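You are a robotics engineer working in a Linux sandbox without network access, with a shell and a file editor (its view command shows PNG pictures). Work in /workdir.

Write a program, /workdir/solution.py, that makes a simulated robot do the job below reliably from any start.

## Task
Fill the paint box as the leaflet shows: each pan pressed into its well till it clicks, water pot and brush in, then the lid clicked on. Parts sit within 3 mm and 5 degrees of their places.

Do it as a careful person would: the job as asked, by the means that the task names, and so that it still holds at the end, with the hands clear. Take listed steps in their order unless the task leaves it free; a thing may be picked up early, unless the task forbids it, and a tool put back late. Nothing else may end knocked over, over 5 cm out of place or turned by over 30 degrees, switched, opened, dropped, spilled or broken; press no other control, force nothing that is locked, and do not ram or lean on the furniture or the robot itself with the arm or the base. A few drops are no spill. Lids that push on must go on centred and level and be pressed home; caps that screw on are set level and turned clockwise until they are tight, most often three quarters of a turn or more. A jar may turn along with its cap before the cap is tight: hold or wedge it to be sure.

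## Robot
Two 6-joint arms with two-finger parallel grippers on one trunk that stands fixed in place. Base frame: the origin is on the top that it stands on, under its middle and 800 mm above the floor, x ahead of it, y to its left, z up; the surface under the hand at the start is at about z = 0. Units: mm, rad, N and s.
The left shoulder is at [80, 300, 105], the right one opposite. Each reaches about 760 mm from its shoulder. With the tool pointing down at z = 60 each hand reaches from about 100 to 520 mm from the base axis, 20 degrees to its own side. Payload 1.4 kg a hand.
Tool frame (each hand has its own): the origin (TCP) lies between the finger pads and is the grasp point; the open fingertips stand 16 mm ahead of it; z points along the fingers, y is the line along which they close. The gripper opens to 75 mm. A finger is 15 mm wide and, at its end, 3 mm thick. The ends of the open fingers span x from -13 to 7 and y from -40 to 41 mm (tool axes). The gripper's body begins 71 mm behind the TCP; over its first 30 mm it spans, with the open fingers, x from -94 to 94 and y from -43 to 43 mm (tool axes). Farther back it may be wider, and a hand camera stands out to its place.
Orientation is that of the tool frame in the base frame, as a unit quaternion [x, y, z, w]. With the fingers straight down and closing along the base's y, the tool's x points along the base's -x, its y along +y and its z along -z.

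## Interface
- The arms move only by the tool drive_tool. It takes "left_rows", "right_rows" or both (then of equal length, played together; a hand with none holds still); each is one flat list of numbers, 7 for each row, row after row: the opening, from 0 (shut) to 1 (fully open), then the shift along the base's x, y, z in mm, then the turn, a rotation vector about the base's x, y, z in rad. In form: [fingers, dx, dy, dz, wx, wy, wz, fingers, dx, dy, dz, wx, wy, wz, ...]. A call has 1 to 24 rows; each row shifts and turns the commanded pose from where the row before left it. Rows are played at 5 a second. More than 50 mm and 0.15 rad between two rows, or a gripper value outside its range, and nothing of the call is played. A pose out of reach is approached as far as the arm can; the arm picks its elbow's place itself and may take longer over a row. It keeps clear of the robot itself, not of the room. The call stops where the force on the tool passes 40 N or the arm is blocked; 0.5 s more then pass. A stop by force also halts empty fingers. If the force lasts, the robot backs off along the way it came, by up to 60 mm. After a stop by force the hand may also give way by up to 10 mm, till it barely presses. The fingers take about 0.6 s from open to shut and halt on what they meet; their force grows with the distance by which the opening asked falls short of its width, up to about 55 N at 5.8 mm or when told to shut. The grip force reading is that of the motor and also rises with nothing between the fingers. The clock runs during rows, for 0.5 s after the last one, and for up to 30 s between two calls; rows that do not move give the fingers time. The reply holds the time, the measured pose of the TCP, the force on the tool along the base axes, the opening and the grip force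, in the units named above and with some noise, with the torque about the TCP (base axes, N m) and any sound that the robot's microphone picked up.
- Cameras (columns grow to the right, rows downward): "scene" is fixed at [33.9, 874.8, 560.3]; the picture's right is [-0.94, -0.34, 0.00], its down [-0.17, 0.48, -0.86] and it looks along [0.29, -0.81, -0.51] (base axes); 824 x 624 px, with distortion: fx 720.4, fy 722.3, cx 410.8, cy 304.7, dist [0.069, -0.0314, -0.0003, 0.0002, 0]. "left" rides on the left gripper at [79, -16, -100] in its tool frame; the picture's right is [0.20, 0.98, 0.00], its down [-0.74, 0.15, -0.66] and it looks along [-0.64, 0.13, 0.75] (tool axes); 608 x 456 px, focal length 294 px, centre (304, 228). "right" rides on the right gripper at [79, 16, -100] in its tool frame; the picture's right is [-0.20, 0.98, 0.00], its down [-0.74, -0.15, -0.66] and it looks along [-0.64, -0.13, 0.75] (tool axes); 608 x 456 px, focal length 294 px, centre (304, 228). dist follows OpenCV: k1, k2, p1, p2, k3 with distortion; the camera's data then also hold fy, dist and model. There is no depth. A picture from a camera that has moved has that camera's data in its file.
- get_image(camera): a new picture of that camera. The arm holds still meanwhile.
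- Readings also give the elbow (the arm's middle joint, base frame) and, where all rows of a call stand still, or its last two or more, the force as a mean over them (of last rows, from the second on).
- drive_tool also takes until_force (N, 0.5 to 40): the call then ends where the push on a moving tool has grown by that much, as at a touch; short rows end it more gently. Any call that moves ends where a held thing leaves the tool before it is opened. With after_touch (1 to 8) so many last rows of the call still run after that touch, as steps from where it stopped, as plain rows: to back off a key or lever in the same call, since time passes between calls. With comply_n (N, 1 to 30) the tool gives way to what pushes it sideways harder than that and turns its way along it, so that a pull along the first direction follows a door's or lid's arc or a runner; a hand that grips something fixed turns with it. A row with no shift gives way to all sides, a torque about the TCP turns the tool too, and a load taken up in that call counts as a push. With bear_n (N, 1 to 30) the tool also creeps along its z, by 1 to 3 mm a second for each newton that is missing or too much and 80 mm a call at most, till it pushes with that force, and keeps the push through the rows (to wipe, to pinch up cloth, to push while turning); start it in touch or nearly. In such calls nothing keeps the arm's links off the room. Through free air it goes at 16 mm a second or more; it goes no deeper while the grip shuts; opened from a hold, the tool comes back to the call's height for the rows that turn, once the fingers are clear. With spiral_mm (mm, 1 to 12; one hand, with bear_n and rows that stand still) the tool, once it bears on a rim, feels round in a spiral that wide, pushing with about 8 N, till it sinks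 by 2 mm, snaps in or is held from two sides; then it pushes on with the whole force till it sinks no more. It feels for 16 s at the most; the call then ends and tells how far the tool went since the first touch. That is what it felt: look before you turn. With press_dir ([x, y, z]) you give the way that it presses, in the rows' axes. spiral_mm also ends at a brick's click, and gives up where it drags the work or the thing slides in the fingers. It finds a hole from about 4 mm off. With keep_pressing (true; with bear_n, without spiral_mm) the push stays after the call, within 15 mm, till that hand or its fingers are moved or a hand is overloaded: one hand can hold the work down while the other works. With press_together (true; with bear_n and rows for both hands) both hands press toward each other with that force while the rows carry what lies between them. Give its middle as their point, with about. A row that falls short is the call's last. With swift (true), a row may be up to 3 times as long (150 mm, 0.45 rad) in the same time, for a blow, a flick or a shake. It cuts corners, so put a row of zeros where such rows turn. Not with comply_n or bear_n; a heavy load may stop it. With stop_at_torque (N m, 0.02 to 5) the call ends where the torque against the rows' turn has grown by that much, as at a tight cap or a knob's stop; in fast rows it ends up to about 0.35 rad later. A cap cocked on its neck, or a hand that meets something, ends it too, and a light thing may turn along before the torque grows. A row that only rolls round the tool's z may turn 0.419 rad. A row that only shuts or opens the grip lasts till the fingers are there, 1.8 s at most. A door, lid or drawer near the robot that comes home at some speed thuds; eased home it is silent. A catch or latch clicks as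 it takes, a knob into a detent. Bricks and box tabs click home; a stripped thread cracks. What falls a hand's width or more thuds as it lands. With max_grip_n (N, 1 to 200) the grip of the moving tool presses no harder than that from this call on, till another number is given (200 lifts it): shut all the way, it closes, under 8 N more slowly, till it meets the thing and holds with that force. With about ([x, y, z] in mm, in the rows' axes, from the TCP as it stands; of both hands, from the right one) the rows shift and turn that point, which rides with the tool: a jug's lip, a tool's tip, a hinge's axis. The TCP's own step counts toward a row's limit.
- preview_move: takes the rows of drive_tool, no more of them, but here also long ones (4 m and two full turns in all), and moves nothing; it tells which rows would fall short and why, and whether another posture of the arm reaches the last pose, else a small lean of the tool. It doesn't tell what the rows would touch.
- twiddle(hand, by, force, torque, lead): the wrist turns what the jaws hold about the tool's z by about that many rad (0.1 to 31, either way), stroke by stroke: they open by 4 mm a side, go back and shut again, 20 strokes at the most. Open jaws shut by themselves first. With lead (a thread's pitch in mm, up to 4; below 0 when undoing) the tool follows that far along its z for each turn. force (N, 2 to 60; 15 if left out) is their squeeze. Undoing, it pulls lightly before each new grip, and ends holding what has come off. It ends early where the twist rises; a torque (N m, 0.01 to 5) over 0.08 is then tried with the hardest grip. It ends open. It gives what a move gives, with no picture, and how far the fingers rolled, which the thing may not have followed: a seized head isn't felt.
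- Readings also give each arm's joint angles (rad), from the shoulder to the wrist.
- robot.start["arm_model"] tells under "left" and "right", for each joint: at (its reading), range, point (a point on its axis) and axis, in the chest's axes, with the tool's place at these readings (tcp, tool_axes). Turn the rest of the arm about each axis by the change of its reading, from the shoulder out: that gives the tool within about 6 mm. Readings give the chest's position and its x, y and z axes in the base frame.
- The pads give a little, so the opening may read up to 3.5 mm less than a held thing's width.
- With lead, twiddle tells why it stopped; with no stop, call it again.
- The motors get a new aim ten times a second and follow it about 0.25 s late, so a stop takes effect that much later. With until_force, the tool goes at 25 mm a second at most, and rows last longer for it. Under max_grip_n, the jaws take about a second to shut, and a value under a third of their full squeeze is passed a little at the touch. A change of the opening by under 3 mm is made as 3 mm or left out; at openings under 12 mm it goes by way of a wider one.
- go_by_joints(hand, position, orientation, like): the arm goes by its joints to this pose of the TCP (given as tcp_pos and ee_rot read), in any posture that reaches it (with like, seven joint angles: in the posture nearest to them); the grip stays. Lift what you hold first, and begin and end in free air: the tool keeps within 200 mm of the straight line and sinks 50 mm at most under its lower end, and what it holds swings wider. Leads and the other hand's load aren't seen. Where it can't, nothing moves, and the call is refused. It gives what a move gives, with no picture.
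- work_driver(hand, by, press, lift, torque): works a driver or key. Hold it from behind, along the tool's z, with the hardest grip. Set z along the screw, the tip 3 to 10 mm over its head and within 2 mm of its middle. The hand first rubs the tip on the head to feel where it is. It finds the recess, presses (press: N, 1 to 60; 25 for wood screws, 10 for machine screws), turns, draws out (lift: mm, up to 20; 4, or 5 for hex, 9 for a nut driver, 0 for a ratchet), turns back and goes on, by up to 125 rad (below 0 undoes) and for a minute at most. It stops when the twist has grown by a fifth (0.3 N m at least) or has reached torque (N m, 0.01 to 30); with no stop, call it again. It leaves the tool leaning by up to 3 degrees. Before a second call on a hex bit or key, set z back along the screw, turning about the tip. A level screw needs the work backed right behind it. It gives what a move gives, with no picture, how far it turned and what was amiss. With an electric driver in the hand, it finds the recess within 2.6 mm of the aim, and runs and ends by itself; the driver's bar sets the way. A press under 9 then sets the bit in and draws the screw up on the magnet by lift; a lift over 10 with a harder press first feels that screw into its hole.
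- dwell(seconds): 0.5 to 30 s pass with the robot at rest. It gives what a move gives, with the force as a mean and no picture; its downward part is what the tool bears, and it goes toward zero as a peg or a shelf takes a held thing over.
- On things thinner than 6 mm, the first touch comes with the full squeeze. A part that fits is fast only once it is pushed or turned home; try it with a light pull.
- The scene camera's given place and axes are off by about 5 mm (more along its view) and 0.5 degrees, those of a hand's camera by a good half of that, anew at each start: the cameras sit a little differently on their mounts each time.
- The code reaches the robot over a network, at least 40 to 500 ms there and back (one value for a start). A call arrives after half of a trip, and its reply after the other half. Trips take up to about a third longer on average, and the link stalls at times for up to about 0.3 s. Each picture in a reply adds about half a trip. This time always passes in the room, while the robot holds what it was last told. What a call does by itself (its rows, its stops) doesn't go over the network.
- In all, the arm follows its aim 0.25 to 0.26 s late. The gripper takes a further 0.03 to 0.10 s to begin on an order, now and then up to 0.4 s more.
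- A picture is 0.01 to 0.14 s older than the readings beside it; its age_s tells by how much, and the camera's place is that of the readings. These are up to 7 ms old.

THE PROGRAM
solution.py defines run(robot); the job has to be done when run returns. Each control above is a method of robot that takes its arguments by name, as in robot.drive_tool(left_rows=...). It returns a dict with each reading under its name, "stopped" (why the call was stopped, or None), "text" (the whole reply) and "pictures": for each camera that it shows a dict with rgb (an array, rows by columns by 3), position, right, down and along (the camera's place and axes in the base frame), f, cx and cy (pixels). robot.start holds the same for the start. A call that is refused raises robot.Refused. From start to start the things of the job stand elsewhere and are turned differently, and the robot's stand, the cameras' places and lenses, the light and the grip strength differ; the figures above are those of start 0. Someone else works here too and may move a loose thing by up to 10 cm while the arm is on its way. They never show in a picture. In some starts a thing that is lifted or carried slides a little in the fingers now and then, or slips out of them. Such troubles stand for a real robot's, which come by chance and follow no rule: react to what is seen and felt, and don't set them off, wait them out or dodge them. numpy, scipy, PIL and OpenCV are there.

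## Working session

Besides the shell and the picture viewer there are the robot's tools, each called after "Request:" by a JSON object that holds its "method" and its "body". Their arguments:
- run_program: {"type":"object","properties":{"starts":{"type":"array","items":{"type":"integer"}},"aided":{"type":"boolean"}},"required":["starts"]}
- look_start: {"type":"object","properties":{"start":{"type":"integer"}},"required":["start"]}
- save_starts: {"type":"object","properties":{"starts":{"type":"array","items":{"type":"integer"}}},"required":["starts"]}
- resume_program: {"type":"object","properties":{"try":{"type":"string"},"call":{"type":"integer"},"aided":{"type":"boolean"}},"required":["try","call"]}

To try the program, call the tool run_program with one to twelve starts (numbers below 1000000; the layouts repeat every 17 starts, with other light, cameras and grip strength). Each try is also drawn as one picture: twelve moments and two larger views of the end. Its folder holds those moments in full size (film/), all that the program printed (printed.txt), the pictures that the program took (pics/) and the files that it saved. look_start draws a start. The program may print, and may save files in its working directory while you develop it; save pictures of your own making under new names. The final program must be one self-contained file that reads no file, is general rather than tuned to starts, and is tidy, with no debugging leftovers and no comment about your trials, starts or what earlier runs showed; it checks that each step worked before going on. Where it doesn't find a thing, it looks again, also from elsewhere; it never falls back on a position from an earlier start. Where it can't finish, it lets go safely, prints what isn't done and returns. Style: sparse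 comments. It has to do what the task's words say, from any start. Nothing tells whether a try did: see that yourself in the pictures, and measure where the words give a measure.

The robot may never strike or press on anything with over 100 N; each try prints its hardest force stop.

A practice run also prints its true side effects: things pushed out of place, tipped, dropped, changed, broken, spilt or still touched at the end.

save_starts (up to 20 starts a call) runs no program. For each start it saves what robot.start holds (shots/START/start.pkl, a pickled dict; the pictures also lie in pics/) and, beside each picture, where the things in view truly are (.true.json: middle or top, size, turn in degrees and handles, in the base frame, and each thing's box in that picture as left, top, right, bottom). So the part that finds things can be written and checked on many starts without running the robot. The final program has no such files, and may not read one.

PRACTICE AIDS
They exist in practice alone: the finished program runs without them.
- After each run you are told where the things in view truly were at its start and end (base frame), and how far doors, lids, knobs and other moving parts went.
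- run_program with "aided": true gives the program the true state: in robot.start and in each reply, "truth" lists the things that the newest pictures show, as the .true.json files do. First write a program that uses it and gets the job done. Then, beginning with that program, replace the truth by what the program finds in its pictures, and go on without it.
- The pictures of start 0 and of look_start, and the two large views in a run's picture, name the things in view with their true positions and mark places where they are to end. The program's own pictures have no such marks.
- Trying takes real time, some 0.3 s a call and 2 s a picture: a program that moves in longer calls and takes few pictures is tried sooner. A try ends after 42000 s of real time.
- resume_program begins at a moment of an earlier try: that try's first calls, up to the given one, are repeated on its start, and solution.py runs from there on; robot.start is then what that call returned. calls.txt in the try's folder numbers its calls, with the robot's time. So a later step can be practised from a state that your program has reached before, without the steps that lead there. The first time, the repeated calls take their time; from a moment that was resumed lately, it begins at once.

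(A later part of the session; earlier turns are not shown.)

View /workdir/tmp/m.png

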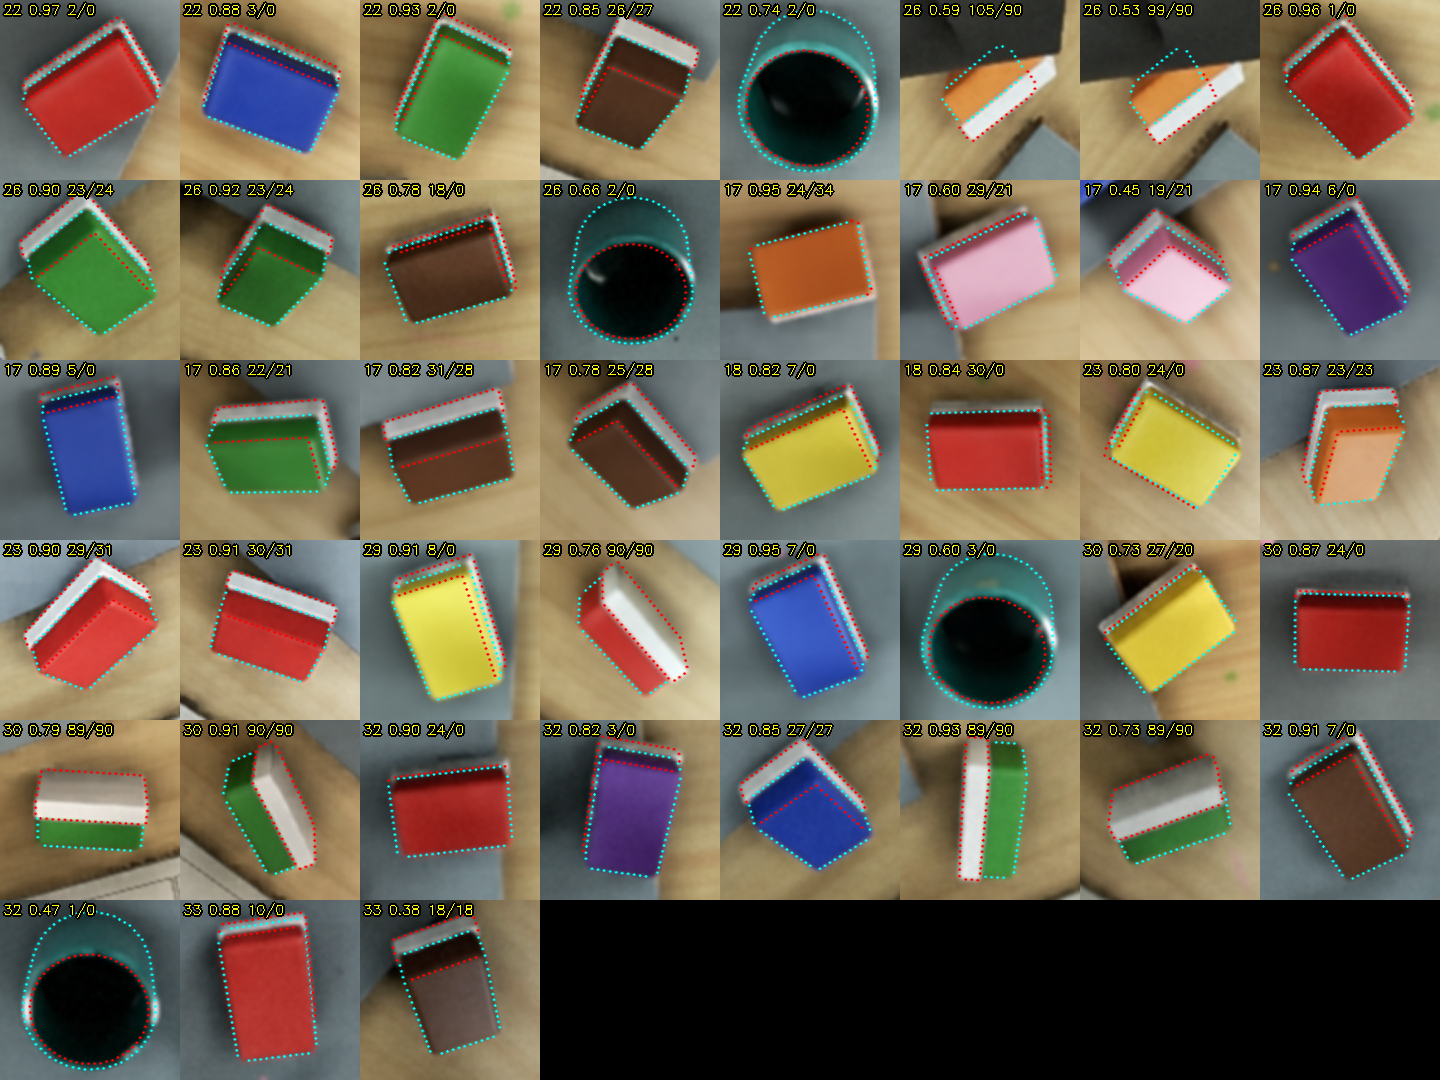

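```bash
cd /workdir && ls -la . src runs
```

```text
.:
total 204
drwxr-xr-x  9 agent agent  4096 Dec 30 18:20 .
drwxr-xr-x 22 root  root   4096 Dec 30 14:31 ..
drwxr-xr-x  2 agent agent  4096 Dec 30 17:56 __pycache__
-rw-r--r--  1 agent agent  3868 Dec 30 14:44 boxfit0.py
-rw-r--r--  1 agent agent  3398 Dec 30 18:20 data.py
-rw-r--r--  1 agent agent   873 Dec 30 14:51 dev.py
-rw-r--r--  1 agent agent   413 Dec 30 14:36 devlog.py
-rw-r--r--  1 agent agent  2384 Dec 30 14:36 exp1.py
-rw-r--r--  1 agent agent  1913 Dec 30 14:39 exp2.py
-rw-r--r--  1 agent agent  4678 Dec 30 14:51 exp3.py
-rw-r--r--  1 agent agent  5550 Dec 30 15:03 exp4.py
-rw-r--r--  1 agent agent  1119 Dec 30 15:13 exp5.py
-rw-r--r--  1 agent agent   993 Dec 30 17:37 exp6.py
-rw-r--r--  1 agent agent  2605 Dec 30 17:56 exp7.py
-rw-r--r--  1 agent agent   916 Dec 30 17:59 exp8.py
-rw-r--r--  1 agent agent  1268 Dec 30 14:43 geo.py
-rw-r--r--  1 agent agent  2029 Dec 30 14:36 kin.py
-rw-r--r--  1 agent agent  1613 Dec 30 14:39 kin_only.py
-rw-r--r--  1 agent agent   853 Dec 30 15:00 layouts.py
drwxr-xr-x  2 agent agent  4096 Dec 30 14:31 pics
-rw-r--r--  1 agent agent   267 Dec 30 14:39 rd.py
drwxr-xr-x 25 agent agent  4096 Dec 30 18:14 runs
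drwxr-xr-x 19 agent agent  4096 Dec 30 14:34 shots
-rw-r--r--  1 agent agent 28647 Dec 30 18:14 solution.py
drwxr-xr-x  2 agent agent  4096 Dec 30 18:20 src
drwxr-xr-x  3 agent agent  4096 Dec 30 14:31 start0
-rw-r--r--  1 agent agent   699 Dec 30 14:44 t1.py
-rw-r--r--  1 agent agent   801 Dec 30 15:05 t10.py
-rw-r--r--  1 agent agent  2707 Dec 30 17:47 t11.py
-rw-r--r--  1 agent agent  2591 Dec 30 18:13 t12.py
-rw-r--r--  1 agent agent  2064 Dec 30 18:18 t13.py
-rw-r--r--  1 agent agent   919 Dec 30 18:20 t14.py
-rw-r--r--  1 agent agent  2441 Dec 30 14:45 t2.py
-rw-r--r--  1 agent agent  1578 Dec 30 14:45 t3.py
-rw-r--r--  1 agent agent  1292 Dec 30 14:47 t4.py
-rw-r--r--  1 agent agent  1539 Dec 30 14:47 t5.py
-rw-r--r--  1 agent agent  2112 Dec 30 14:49 t6.py
-rw-r--r--  1 agent agent   294 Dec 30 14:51 t7.py
-rw-r--r--  1 agent agent  1058 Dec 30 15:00 t8.py
-rw-r--r--  1 agent agent  1458 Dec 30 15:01 t9.py
drwxr-xr-x  2 agent agent  4096 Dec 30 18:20 tmp
-rw-r--r--  1 agent agent   919 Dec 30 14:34 tools_montage.py

runs:
total 100
drwxr-xr-x 25 agent agent 4096 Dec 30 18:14 .
drwxr-xr-x  9 agent agent 4096 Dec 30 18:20 ..
drwxr-xr-x  3 agent agent 4096 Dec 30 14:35 002_start8
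drwxr-xr-x  4 agent agent 4096 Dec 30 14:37 003_start0
drwxr-xr-x  4 agent agent 4096 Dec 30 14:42 004_start2
drwxr-xr-x  4 agent agent 4096 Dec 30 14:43 004_start7
drwxr-xr-x  4 agent agent 4096 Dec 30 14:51 005_start4
drwxr-xr-x  4 agent agent 4096 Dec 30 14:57 006_start4
drwxr-xr-x  4 agent agent 4096 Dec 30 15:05 007_start4
drwxr-xr-x  4 agent agent 4096 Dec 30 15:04 007_start7
drwxr-xr-x  4 agent agent 4096 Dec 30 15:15 008_start24
drwxr-xr-x  4 agent agent 4096 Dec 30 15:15 008_start4
drwxr-xr-x  4 agent agent 4096 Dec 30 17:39 009_start2
drwxr-xr-x  4 agent agent 4096 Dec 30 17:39 009_start7
drwxr-xr-x  4 agent agent 4096 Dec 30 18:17 010_start22
drwxr-xr-x  4 agent agent 4096 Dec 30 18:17 010_start26
drwxr-xr-x  4 agent agent 4096 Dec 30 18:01 011_start26
drwxr-xr-x  4 agent agent 4096 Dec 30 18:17 012_start17
drwxr-xr-x  4 agent agent 4096 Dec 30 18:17 012_start18
drwxr-xr-x  4 agent agent 4096 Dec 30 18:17 012_start20
drwxr-xr-x  4 agent agent 4096 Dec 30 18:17 012_start23
drwxr-xr-x  4 agent agent 4096 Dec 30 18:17 012_start29
drwxr-xr-x  4 agent agent 4096 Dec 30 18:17 012_start30
drwxr-xr-x  4 agent agent 4096 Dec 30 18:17 012_start32
drwxr-xr-x  4 agent agent 4096 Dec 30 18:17 012_start33

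src:
total 52
drwxr-xr-x 2 agent agent  4096 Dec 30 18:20 .
drwxr-xr-x 9 agent agent  4096 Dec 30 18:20 ..
-rw-r--r-- 1 agent agent  2008 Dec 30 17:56 a_base.py
-rw-r--r-- 1 agent agent 10245 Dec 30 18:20 b_arm.py
-rw-r--r-- 1 agent agent  6255 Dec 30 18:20 c_view.py
-rw-r--r-- 1 agent agent  7155 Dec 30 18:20 d_box.py
-rw-r--r-- 1 agent agent  9759 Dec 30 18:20 e_things.py
```

```bash
cd /workdir && cat src/a_base.py src/b_arm.py
```

```text
"""Fills the paint box: eight pans, the water pot, the brush and the lid. Units: mm, rad, N."""
import itertools

import cv2
import numpy as np
from scipy.ndimage import map_coordinates
from scipy.spatial.transform import Rotation

EX, EY, EZ = np.eye(3)


class Trouble(Exception):
    """A step did not work."""


def pose(p=(0, 0, 0), R=None):
    T = np.eye(4)
    T[:3, 3] = p
    if R is not None:
        T[:3, :3] = R
    return T


def spin(w):
    return Rotation.from_rotvec(w).as_matrix()


def turn(axis, degrees):
    return pose(R=spin(np.asarray(axis, float) * np.radians(degrees)))


def rotvec(R):
    return Rotation.from_matrix(R).as_rotvec()


def inv(T):
    return pose(-T[:3, :3].T @ T[:3, 3], T[:3, :3].T)


def apply(T, P):
    return np.asarray(P, float) @ T[:3, :3].T + T[:3, 3]


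def offset(A, B):
    """Shift and turn, in world axes, that take pose A to pose B."""
    return np.r_[B[:3, 3] - A[:3, 3], rotvec(B[:3, :3] @ A[:3, :3].T)]


def nudged(T, d):
    return pose(T[:3, 3] + d[:3], spin(d[3:]) @ T[:3, :3])


def raised(T, dz):
    return pose((0, 0, dz)) @ T


def norm(v):
    return np.linalg.norm(v, axis=-1)


def unit(v):
    return v / np.maximum(norm(v), 1e-9)[..., None]


def heading(T):
    return np.degrees(np.arctan2(T[1, 0], T[0, 0]))


def lean(T):
    return np.degrees(np.arccos(np.clip(T[2, 2], -1, 1)))


def flat(p, degrees):
    return pose(p) @ turn(EZ, degrees)


def ramp(x, low, high):
    return np.clip((x - low) / (high - low), 0, 1)


def corners(low, high):
    return np.array(list(itertools.product(*zip(low, high))), float)


def ring(radius, z, n=24):
    a = np.arange(n) * 2 * np.pi / n
    return np.c_[radius * np.cos(a), radius * np.sin(a), np.full(n, float(z))]


DOWN = pose(R=np.diag([-1.0, 1, -1]))  # a tool that points down, its camera on the -x side


def picture_pose(picture):
    axes = np.array([picture["right"], picture["down"], picture["along"]], float).T
    return pose(picture["position"], spin(rotvec(axes)))


FINGER = np.array([(8, 0, 14), (8, 2, 14), (-7, 0, 16), (-7, 2, 16), (8, 6, -7), (8, 0, -60), (8, 22, -60),
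                   (-90, 0, -60), (-90, 10, -60)], float)  # corners, in the tool's frame with the jaws shut


class Arm:
    """One arm. Its poses are the best estimate of where the tool truly is, not the readings."""

    FRICTION = np.array([5.0, 16.5, 11.0, 9.5, 10.5, 9.5]) * 1e-3  # how far a joint trails its command
    FINE = np.array([2.0, 2.5, 2.5, 2.5, 2.5, 4.0]) * 1e-3  # smaller moves are not tried
    STIFFNESS = np.array([80.0, 80.0, 80.0, 10.0, 10.0, 10.0])  # N m / rad
    LEVER = np.array([1, 1, 1, 200.0, 200.0, 200.0])

    def __init__(self, robot, side):
        self.robot, self.side = robot, side
        self.sign = 1 if side == "left" else -1
        model = robot.start["arm_model"][side]
        chest = pose(robot.start["chest position"], np.array(robot.start["chest axes"], float).T)
        self.used = [i for i, (low, high) in enumerate(model["range"]) if high > low]
        self.zero = np.array(model["at"])[self.used]
        self.low, self.high = np.array(model["range"])[self.used].T
        self.points = apply(chest, model["point"])[self.used]
        self.axes = unit(np.array(model["axis"])[self.used]) @ chest[:3, :3].T
        self.cross = np.array([np.cross(np.eye(3), a) for a in self.axes])
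        self.home = chest @ pose(model["tcp"], spin(rotvec(np.array(model["tool_axes"]).T)))
        self.bias = np.zeros(6)
        self.grip = 1.0
        self.sounds = ""
        self.take(robot.start)
        self.command = self.q.copy()
        self.synced = False
        self.read_mount = inv(self.fk(self.q)) @ picture_pose(robot.start["pictures"][side])
        self.mount = self.read_mount.copy()

    def fk(self, q, jacobian=False):
        a = np.asarray(q, float) - self.zero
        R, t = np.broadcast_to(np.eye(3), a.shape[:-1] + (3, 3)), np.zeros(a.shape[:-1] + (3,))
        axes, points = [], []
        for i, K in enumerate(self.cross):
            axes.append(R @ self.axes[i])
            points.append(R @ self.points[i] + t)
            angle = a[..., i, None, None]
            R = R @ (np.eye(3) + np.sin(angle) * K + (1 - np.cos(angle)) * (K @ K))
            t = points[-1] - R @ self.points[i]
        T = np.zeros(a.shape[:-1] + (4, 4))
        T[..., :3, :3], T[..., :3, 3], T[..., 3, 3] = R @ self.home[:3, :3], R @ self.home[:3, 3] + t, 1
        if not jacobian:
            return T
        axes, points = np.stack(axes, -2), np.stack(points, -2)
        J = np.concatenate([np.cross(axes, T[..., None, :3, 3] - points), axes], -1)
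        return T, np.swapaxes(J, -1, -2)

    def ik(self, T, q=None):
        """Joint angles for one pose or many, without regard to limits, and how far they miss."""
        T = np.asarray(T, float)
        if q is None:
            d = T[..., :2, 3] - 45 * T[..., :2, 0] - 165 * T[..., :2, 2] - self.points[0, :2]
            bearing = np.arctan2(d[..., 1], d[..., 0])
            roll = np.arctan2(T[..., 0, 1], T[..., 1, 1]) + bearing
            q = np.zeros(T.shape[:-2] + (6,)) + [0, 0.5, 1.5, 1.1, 1.57, 0]
            q[..., 0] = bearing * self.axes[0, 2]
            q[..., 5] = -((roll + np.pi) % (2 * np.pi) - np.pi) * np.sign(self.axes[5, 2])
        q = np.zeros(T.shape[:-2] + (6,)) + q
        for _ in range(25):
            now, J = self.fk(q, True)
            e = np.concatenate([T[..., :3, 3] - now[..., :3, 3],
                                rotvec(T[..., :3, :3] @ np.swapaxes(now[..., :3, :3], -1, -2))], -1) * self.LEVER
            if norm(e).max() < 0.02:
                break
            J = J * self.LEVER[:, None]
            Jt = np.swapaxes(J, -1, -2)
            step = np.linalg.solve(Jt @ J + 60 * np.eye(6), Jt @ e[..., None])[..., 0]
            q = q + step * np.minimum(1, 0.4 / np.maximum(abs(step).max(-1, keepdims=True), 1e-9))
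        return q, norm(e)

    def solve(self, T, q=None):
        """Readings at which the tool truly has pose T, and their room to the joints' ends (rad)."""
        q, miss = self.ik(T, None if q is None else q + self.bias)
        q = q - self.bias
        room = np.minimum(q - self.low, self.high - q)
        room[..., 2] = np.minimum(room[..., 2], 0.5 * (q[..., 2] - 0.3))
        return q, np.where(miss < 0.5, room.min(-1), -1.0)

    def take(self, reply):
        s = self.side
        read = pose(reply[s + "_tcp_pos"], Rotation.from_quat(reply[s + "_ee_rot"]).as_matrix())
        self.q = self.ik(read, np.array(reply[s + "_joint angles"])[self.used])[0]
        self.gap = reply[s + "_finger_gap"]
        self.reply = reply

    @property
    def tool(self):
        return self.fk(self.q + self.bias)

    def sync(self):
        """Makes the commanded pose known again; the hand has to be free."""
        q = np.clip(self.q, self.low + 0.03, self.high - 0.03)
        T, like = self.fk(q), np.zeros(7)
        like[self.used] = q
        self.take(self.robot.go_by_joints(hand=self.side, position=T[:3, 3].tolist(), like=like.tolist(),
                                          orientation=Rotation.from_matrix(T[:3, :3]).as_quat().tolist()))
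        self.command, self.synced = q, True

    def send(self, commands, **options):
        """Plays joint commands, one a row. Tells whether all were played."""
        commands = np.clip(commands, self.low + 0.004, self.high - 0.004)
        poses = self.fk(np.vstack([self.command, commands]))
        rows = []
        for A, B in zip(poses, poses[1:]):
            d = offset(A, B)
            n = int(max(norm(d[:3]) / 48, norm(d[3:]) / 0.145)) + 1
            rows += [[self.grip, *(d / n)]] * n
        for i in range(0, len(rows), 24):
            reply = self.robot.drive_tool(**{self.side + "_rows": np.ravel(rows[i:i + 24]).tolist()}, **options)
            self.take(reply)
            self.sounds += " ".join(line for line in reply["text"].lower().split("\n") if "sound" in line or "heard" in line)
            if reply["stopped"] or "out of reach" in reply["text"]:
                self.command, self.synced = self.q.copy(), False
                return False
        self.command = commands[-1]
        return True

    def follow(self, path, still=2):
        """Runs along readings, each command leading by what the joint's friction will hold back."""
        lead, last, commands = self.command - self.q, self.q, []
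        for q in path:
            way = np.sign(q - last)
            most = np.where(abs(q - self.q) < 0.015, 1.8, 1.0) * self.FRICTION
            moving = abs(q - last) > self.FINE
            lead = np.where(moving, way * np.clip(way * lead, self.FRICTION, most), np.clip(lead, -self.FRICTION, self.FRICTION))
            last = np.where(moving, q, last)
            commands.append(last + lead)
        return self.send(commands + commands[-1:] * still)

    def line(self, goal, step=30.0, start=None):
        """Readings along the straight way to a pose, or None where it leaves the reach."""
        A = self.tool if start is None else start
        d = offset(A, goal)
        n = int(max(norm(d[:3]) / step, norm(d[3:]) / min(0.12, step / 150))) + 1
        path, room = self.solve(np.array([nudged(A, d * (i + 1) / n) for i in range(n)]))
        return path if room[-1] > 0.005 and room.min() > -0.03 else None

    def run(self, path, still=2):
        if path is None:
            raise Trouble(f"the {self.side} hand cannot reach")
        if not self.follow(path, still):
            raise Trouble(f"the {self.side} hand was stopped: {self.reply['stopped'] or 'out of reach'}")

    def move(self, goal, step=30.0, still=2):
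        self.run(self.line(goal, step), still)

    def place(self, goal, step=8.0, within=1.2, tries=3):
        """Moves, then trims the readings until they are within so many mm."""
        for _ in range(tries):
            self.move(goal, step)
            d = offset(self.tool, goal)
            if norm(d[:3]) < within and norm(d[3:]) < 0.012 * within:
                break

    def outward(self, point):
        """A frame at the point with its x pointing away from the shoulder."""
        dx, dy = point[:2] - self.points[0, :2]
        return flat(point, np.degrees(np.arctan2(dy, dx)))

    def at_height(self, q, height):
        """Readings for the same pose no lower than a height, leant outward as far as the reach needs."""
        T = self.fk(q + self.bias)
        if T[2, 3] > height - 1:
            return q
        T = raised(T, height - T[2, 3])
        F = self.outward(T[:3, 3])
        options, room = self.solve(np.array([F @ turn(EY, -a) @ inv(F) @ T for a in range(0, 45, 3)]), q)
        return options[np.argmax(np.minimum(room, 0.04))]

    def route(self, goal, height):
        """Readings that lead up to a height, over and down to the readings given."""
        def between(a, b):
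            n = int(max(norm(offset(self.fk(a), self.fk(b))[:3]) / 32, abs(b - a).max() / 0.13)) + 1
            return list(np.linspace(a, b, n + 1)[1:])

        up, over = self.at_height(self.q, height), self.at_height(goal, height)
        way = [self.at_height(q, height - 5) for q in between(up, over)]
        return np.array(between(self.q, up) + [up] + way + [over] + between(over, goal))

    def effort(self, force, point):
        """The change of command that makes a blocked tool push with this force at this point."""
        T, J = self.fk(self.q + self.bias, True)
        return (J[:3] + np.cross(J[3:].T, point - T[:3, 3]).T).T @ force / 1000 / self.STIFFNESS

    def fingers(self, gap, force=None, rows=3):
        self.grip = float(np.clip(gap / 75, 0, 1))
        self.send([self.command] * rows, **({"max_grip_n": force} if force else {}))

    def look(self):
        picture = self.robot.get_image(camera=self.side)["pictures"][self.side]
        self.q = self.ik(picture_pose(picture) @ inv(self.read_mount), self.q)[0]
        return self.view(picture)

    def view(self, picture):
        view = View(picture, self.tool @ self.mount, self)
        for side in (1, -1):
            view.hide(apply(self.tool, (FINGER + [0, self.gap / 2, 0]) * [1, side, 1]), 3)
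        view.hide(apply(self.tool, corners((-94, -60, -64), (2, 60, -75))), 3)
        return view
```

```bash
cd /workdir && cat src/c_view.py src/d_box.py
```

```text
# hue and its spread, least saturation, range of brightness
PAINTS = {"yellow": (58, 11, 0.33, 0.1, 2), "orange": (21, 10.5, 0.38, 0.22, 2), "red": (0, 11, 0.42, 0.08, 2),
          "pink": (-30, 19, 0.12, 0.2, 2), "purple": (268, 21, 0.28, 0.06, 2), "blue": (229, 16, 0.38, 0.06, 2),
          "green": (118, 36, 0.28, 0.06, 2), "brown": (16, 11.5, 0.27, 0.05, 0.62), "teal": (178, 24, 0.33, -1, 2),
          "gold": (44, 10, 0.55, 0.2, 2), "knob": (23, 10.5, 0.36, 0.2, 2), "black": (0, 360, -1, -1, 0.2)}


class View:
    """A picture with its camera's pose."""

    def __init__(self, picture, T=None, arm=None):
        self.place(picture_pose(picture) if T is None else T)
        self.picture, self.arm = picture, arm
        if arm:
            self.q, self.gap = arm.q.copy(), arm.gap
        self.rgb = cv2.GaussianBlur(np.asarray(picture["rgb"], np.float32), (0, 0), 0.7)
        self.f = np.array([picture["f"], picture.get("fy", picture["f"])])
        self.centre = np.array([picture["cx"], picture["cy"]])
        self.hidden = np.zeros(self.rgb.shape[:2], np.uint8)
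        self.balance(np.ones(3))
        self.k = np.asarray(picture["dist"])[:2] if picture.get("dist") is not None else np.zeros(2)

    def place(self, T):
        self.T, self.eye = T, T[:3, 3]

    def balance(self, white):
        self.hsv, self.maps = cv2.cvtColor((self.rgb / white / 255).astype(np.float32), cv2.COLOR_RGB2HSV), {}

    def paint(self, name):
        """How far each pixel has this colour, from 0 to 1."""
        if name not in self.maps:
            h, s, v = cv2.split(self.hsv)
            if name == "white":
                share = ramp(-s, -0.3, -0.17) * ramp(v / cv2.blur(v, (61, 61)).clip(0.1, 0.6), 0.3, 1.3)
            else:
                hue, spread, saturation, dark, bright = PAINTS[name]
                share = (ramp(-abs((h - hue + 180) % 360 - 180), -1.25 * spread, -0.75 * spread)
                         * ramp(s - saturation, -0.06, 0.06) * ramp(v - dark, -0.04, 0.04) * ramp(bright - v, -0.06, 0.06))
            self.maps[name] = share.astype(np.float32)
        return self.maps[name]

    def hide(self, X, grow=2):
        """Marks what lies behind the hull of these points."""
        X = X[(X - self.eye) @ self.T[:3, 2] > 5]
        if len(X) > 2:
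            hull = cv2.convexHull(np.round(np.clip(self.project(X), -3000, 3000) * 8).astype(np.int32))
            cv2.fillConvexPoly(self.hidden, hull, 1, shift=3)
            cv2.polylines(self.hidden, [hull], True, 1, 2 * grow + 1, shift=3)

    def shows(self, uv, border=3):
        h, w = self.hidden.shape
        u, v = np.round(uv[..., 0]).astype(int), np.round(uv[..., 1]).astype(int)
        inside = (u >= border) & (v >= border) & (u < w - border) & (v < h - border)
        return inside & (self.hidden[np.clip(v, 0, h - 1), np.clip(u, 0, w - 1)] == 0)

    def project(self, P):
        X = (np.asarray(P, float) - self.T[:3, 3]) @ self.T[:3, :3]
        xy = X[..., :2] / np.maximum(X[..., 2:], 1.0)
        r2 = np.minimum((xy ** 2).sum(-1, keepdims=True), 1.5)
        return xy * (1 + self.k[0] * r2 + self.k[1] * r2 * r2) * self.f + self.centre

    def ray(self, uv):
        xy = seen = (np.asarray(uv, float) - self.centre) / self.f
        for _ in range(5):
            r2 = (xy ** 2).sum(-1, keepdims=True)
            xy = seen / (1 + self.k[0] * r2 + self.k[1] * r2 * r2)
        return unit(np.concatenate([xy, np.ones_like(xy[..., :1])], -1) @ self.T[:3, :3].T)

    def hit(self, uv, z):
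        d = self.ray(uv)
        return self.T[:3, 3] + d * ((z - self.T[2, 3]) / np.minimum(d[..., 2:], -1e-3))

    def sample(self, image, P):
        """The picture's values at a grid of points in space."""
        uv = self.project(P).astype(np.float32)
        return cv2.remap(image, uv[..., 0], uv[..., 1], cv2.INTER_LINEAR)

    def across(self, X, tangent, outward):
        """Picture places of edge points, and the directions across the edge."""
        uv = self.project(X)
        t = unit(self.project(X + 0.3 * tangent) - uv)
        n = np.c_[-t[:, 1], t[:, 0]]
        return uv, n * np.where(((self.project(X + 0.3 * outward) - uv) * n).sum(1) < 0, -1, 1)[:, None]


def profiles(image, uv, n, steps, smear=1.2):
    """The picture along lines across an edge, averaged along the edge."""
    t = np.c_[-n[:, 1], n[:, 0]]
    along = np.arange(-smear, smear + 0.01, 1.2)
    at = uv[:, None] + n[:, None] * steps[:, None] + (t * along[:, None, None])[:, :, None]
    at = at.reshape(-1, len(steps), 2).astype(np.float32)
    values = cv2.remap(image, at[..., 0], at[..., 1], cv2.INTER_LINEAR, borderMode=cv2.BORDER_REPLICATE)
    return values.reshape(len(along), len(uv), *values.shape[1:]).mean(0)


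def crest(g, k, climb=2):
    """The place of each row's peak next to index k, to a fraction of a step."""
    i = np.arange(len(k))
    k = np.clip(k, 1, g.shape[1] - 2)
    for _ in range(climb):
        k = np.clip(k + (g[i, k + 1] > g[i, k]) * 1 - (g[i, k - 1] > g[i, k]) * 1, 1, g.shape[1] - 2)
    a, b, c = g[i, k - 1], g[i, k], g[i, k + 1]
    return k + np.clip(0.5 * (a - c) / np.minimum(a - 2 * b + c, -1e-6), -0.6, 0.6)


class Prior:
    """What is known of a pose beforehand: spreads (mm, degrees) along the given axes."""

    def __init__(self, T, shift, degrees, axes=np.eye(3)):
        self.T = T
        self.W = np.kron(np.eye(2), axes.T) / np.r_[np.zeros(3) + shift, np.radians(np.zeros(3) + degrees)][:, None]

    def cost(self, T):
        return float(((self.W @ offset(self.T, T)) ** 2).sum())


def adjust(T, view, P, found, n, weight, prior, scale):
    """Moves a pose so that its edge points P fall on the edges found. Gives pose, misses and information."""
    for _ in range(4):
        X = apply(T, P)
        uv = view.project(X)
        r = ((uv - found) * n).sum(1)
        g = np.stack([((view.project(X + 0.01 * e) - uv) * n).sum(1) * 100 for e in np.eye(3)], 1)
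        J = np.c_[g, np.cross(X - T[:3, 3], g)]
        w = weight / (1 + (r / scale) ** 2) ** 2
        H = J.T @ (J * w[:, None]) + prior.W.T @ prior.W
        T = nudged(T, -np.linalg.solve(H, J.T @ (w * r) + prior.W.T @ prior.W @ offset(prior.T, T)))
    return T, ((view.project(apply(T, P)) - found) * n).sum(1), H


# The paint box, measured from the middle of its top; its x is short and points from the groove to the wells.
BOX_TOP, BOARD_TOP = 28.0, 9.0
BOX_HALF = np.array([59.4, 102.0])
WELLS = {colour: (x, 80.1 - 38 * i)
         for x, row in ((32.6, ("yellow", "orange", "red", "pink")), (-16.4, ("purple", "blue", "green", "brown")))
         for i, colour in enumerate(row)}
WELL_HALF, WELL_DEPTH = np.array([17.0, 11.5]), 6.0
POT_WELL, POT_WELL_RADIUS = (13.6, -74.9), 18.5
GROOVE, GROOVE_HALF = (-47.4, 0.1), np.array([6.6, 76.9])


def box_edges():
    """Points on the rims of the box's top, the way onto the white top from each, and whose rim it is."""
    rows = []

    def rectangle(name, middle, half, way):
        for axis, s in itertools.product((0, 1), (1, -1)):
            reach = half[1 - axis] - 1.8
            for t in np.linspace(-reach, reach, int(reach / 1.9) + 2):
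                p, n = np.r_[middle, 0.0], np.zeros(3)
                p[axis] += s * half[axis]
                p[1 - axis] += t
                n[axis] = s * way
                rows.append((p, n, name))

    for colour, middle in WELLS.items():
        rectangle(colour, middle, WELL_HALF, 1)
    rectangle("brush", GROOVE, GROOVE_HALF, 1)
    rectangle("rim", (0, 0), BOX_HALF, -1)
    rows += [(np.r_[POT_WELL, 0] + POT_WELL_RADIUS * n, n, "pot") for n in ring(1, 0, 28)]
    return tuple(np.array(column) for column in zip(*rows))


BOX_P, BOX_N, BOX_OWNER = box_edges()


def plan_grid(half_x, half_y, cell):
    return np.stack(np.meshgrid(np.arange(-half_x, half_x + 0.01, cell), np.arange(-half_y, half_y + 0.01, cell),
                                [0.0], indexing="ij"), -1)[:, :, 0]


def box_drawing(degrees, scale, half, cell):
    """How bright the box looks from above, turned and scaled."""
    P = apply(turn(EZ, -degrees), plan_grid(*half, cell))[..., :2] / scale
    image = np.where((abs(P) < BOX_HALF).all(-1), 1.0, 0.35)
    for middle in WELLS.values():
        image[(abs(P - middle) < WELL_HALF).all(-1)] = 0.72
    image[(abs(P - GROOVE) < GROOVE_HALF).all(-1) | (norm(P - POT_WELL) < POT_WELL_RADIUS)] = 0.75
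    return image.astype(np.float32)


def detail(image, valid, width):
    valid = valid.astype(np.float32)
    mean = cv2.GaussianBlur(image * valid, (0, 0), width) / np.maximum(cv2.GaussianBlur(valid, (0, 0), width), 1e-3)
    return (image - mean) * valid


def match_box(view, T, spread, angles, scales=(1.0,), cell=1.5):
    """The level box pose within so many mm of T that agrees best with the picture."""
    half = (78, 120) if max(np.abs(angles)) < 15 else (135, 135)
    seen = view.sample(view.rgb.min(2), apply(T, plan_grid(half[0] + spread, half[1] + spread, cell)))
    seen = detail(seen, seen > 40, 9 / cell)
    best = (-np.inf,)
    for a, s in itertools.product(angles, scales):
        drawing = box_drawing(a, s, half, cell)
        _, value, _, at = cv2.minMaxLoc(cv2.matchTemplate(seen, detail(drawing, drawing > 0, 9 / cell), cv2.TM_CCORR))
        best = max(best, (value / s, a, s, at))
    _, a, s, at = best
    found = T @ flat((at[1] * cell - spread, at[0] * cell - spread, 0), a)
    return pose(view.eye + (found[:3, 3] - view.eye) / s, found[:3, :3])


def fit_box(view, T, filled=(), reaches=(7, 5, 3, 2, 2)):
    """Fits the box's rims. Gives the pose, the number and share of edge points that fit, and the information."""
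    grey = view.rgb.min(2)
    prior = Prior(T, 15, 4)
    for reach in reaches:
        uv, n = view.across(apply(T, BOX_P), np.cross(BOX_N, EZ) @ T[:3, :3].T, BOX_N @ T[:3, :3].T)
        free = view.shows(uv, 4) & ~np.isin(BOX_OWNER, list(filled))
        if free.sum() < 30:
            return T, 0, 0.0, None
        steps = np.arange(-reach - 2, reach + 2.01, 0.5)
        p = profiles(grey, uv, n, steps)
        white = np.percentile(p[free].max(1), 60)
        slope = p[:, 3:-1] - p[:, 1:-3]
        score = ((np.minimum(slope, 0.12 * white) + 0.1 * slope) * (p[:, 4:] > 0.7 * white)
                 * np.exp(-0.6 * (steps[2:-2] / reach) ** 2))
        found = uv + n * (steps[2] + 0.5 * crest(slope, score.argmax(1)))[:, None]
        ok = free & (score.max(1) > 0.02 * white)
        T, r, H = adjust(T, view, BOX_P, found, n, ok * 2.0, prior, max(0.25 * reach, 0.7))
    good = int((ok & (abs(r) < 0.9)).sum())
    return T, good, good / free.sum(), H


TIP = np.array([8.0, 38.5, 13.0])  # where the silhouette of an open finger peaks, in the tool's frame


def mount_from_tips(arm, views):
    """The camera's true place on the tool, from views with open fingers: only they are dark in all of them."""
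    brightest = np.max([view.rgb.max(2) for view in views], 0)
    camera = View(views[0].picture, arm.read_mount)
    tips = TIP * [[1, -1, 1], [1, 1, 1]]
    peaks = []
    for u, v in np.round(camera.project(tips)).astype(int):
        patch = cv2.resize(brightest[v - 22:v + 36, u - 26:u + 27], None, fx=4, fy=4)
        dark, light = np.percentile(patch[150:], 10), np.percentile(patch[:100], 40)
        labels = cv2.connectedComponents((patch < (dark + light) / 2).astype(np.uint8))[1]
        if light < dark + 50 or not labels[-1].any():
            return None
        rows, columns = np.nonzero(labels == np.bincount(labels[-1][labels[-1] > 0]).argmax())
        peaks.append([u - 26.4 + columns[rows < rows.min() + 6].mean() / 4, v - 22.5 + rows.min() / 4])
    d = camera.ray(np.array(peaks))
    t = np.linalg.lstsq(np.c_[d[0], -d[1]], tips[0] - tips[1], rcond=None)[0]
    error = camera.eye + t @ d / 2 - tips.mean(0)
    if norm(t[0] * d[0] - t[1] * d[1] - tips[0] + tips[1]) > 1.3 or norm(error) > 14:
        return None
    return pose(-error) @ arm.read_mount


class Calibration:
    """Kalman filter for both arms' joint offsets and the box's place, fed with sightings of the box."""

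    def __init__(self, arms, box):
        self.arms, self.box = arms, box
        self.P = np.diag(np.r_[np.tile([0.025, 0.025, 0.025, 0.035, 0.025, 0.025], 2), 12, 12, 0.03] ** 2)

    def add(self, view, seen, information):
        """Takes in a sighting; gives it back in the corrected arm's terms."""
        arm = view.arm
        relative = inv(view.T) @ seen
        T, J = arm.fk(view.q + arm.bias, True)
        seen = T @ arm.mount @ relative
        J[:3] += np.cross(J[3:].T, seen[:3, 3] - T[:3, 3]).T
        first = 6 * self.arms.index(arm)
        H = np.zeros((6, 15))
        H[:, first:first + 6], H[[0, 1, 5], [12, 13, 14]] = J, -1
        noise = 2 * np.linalg.inv(information) + 0.005 ** 2 * J @ J.T + np.diag([0.3] * 3 + [1e-5] * 3)
        miss = offset(seen, self.box)
        if miss @ np.linalg.solve(H @ self.P @ H.T + noise, miss) > 30:
            self.P[12:, 12:] += np.diag([30.0, 30.0, 0.2]) ** 2
        K = self.P @ H.T @ np.linalg.inv(H @ self.P @ H.T + noise)
        change = K @ miss
        self.P = (np.eye(15) - K @ H) @ self.P
        for i, each in enumerate(self.arms):
            each.bias = each.bias + change[6 * i:6 * i + 6]
        self.box = nudged(self.box, np.r_[change[12:14], 0, 0, 0, change[14]])
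        view.place(arm.fk(view.q + arm.bias) @ arm.mount)
        return view.T @ relative
```

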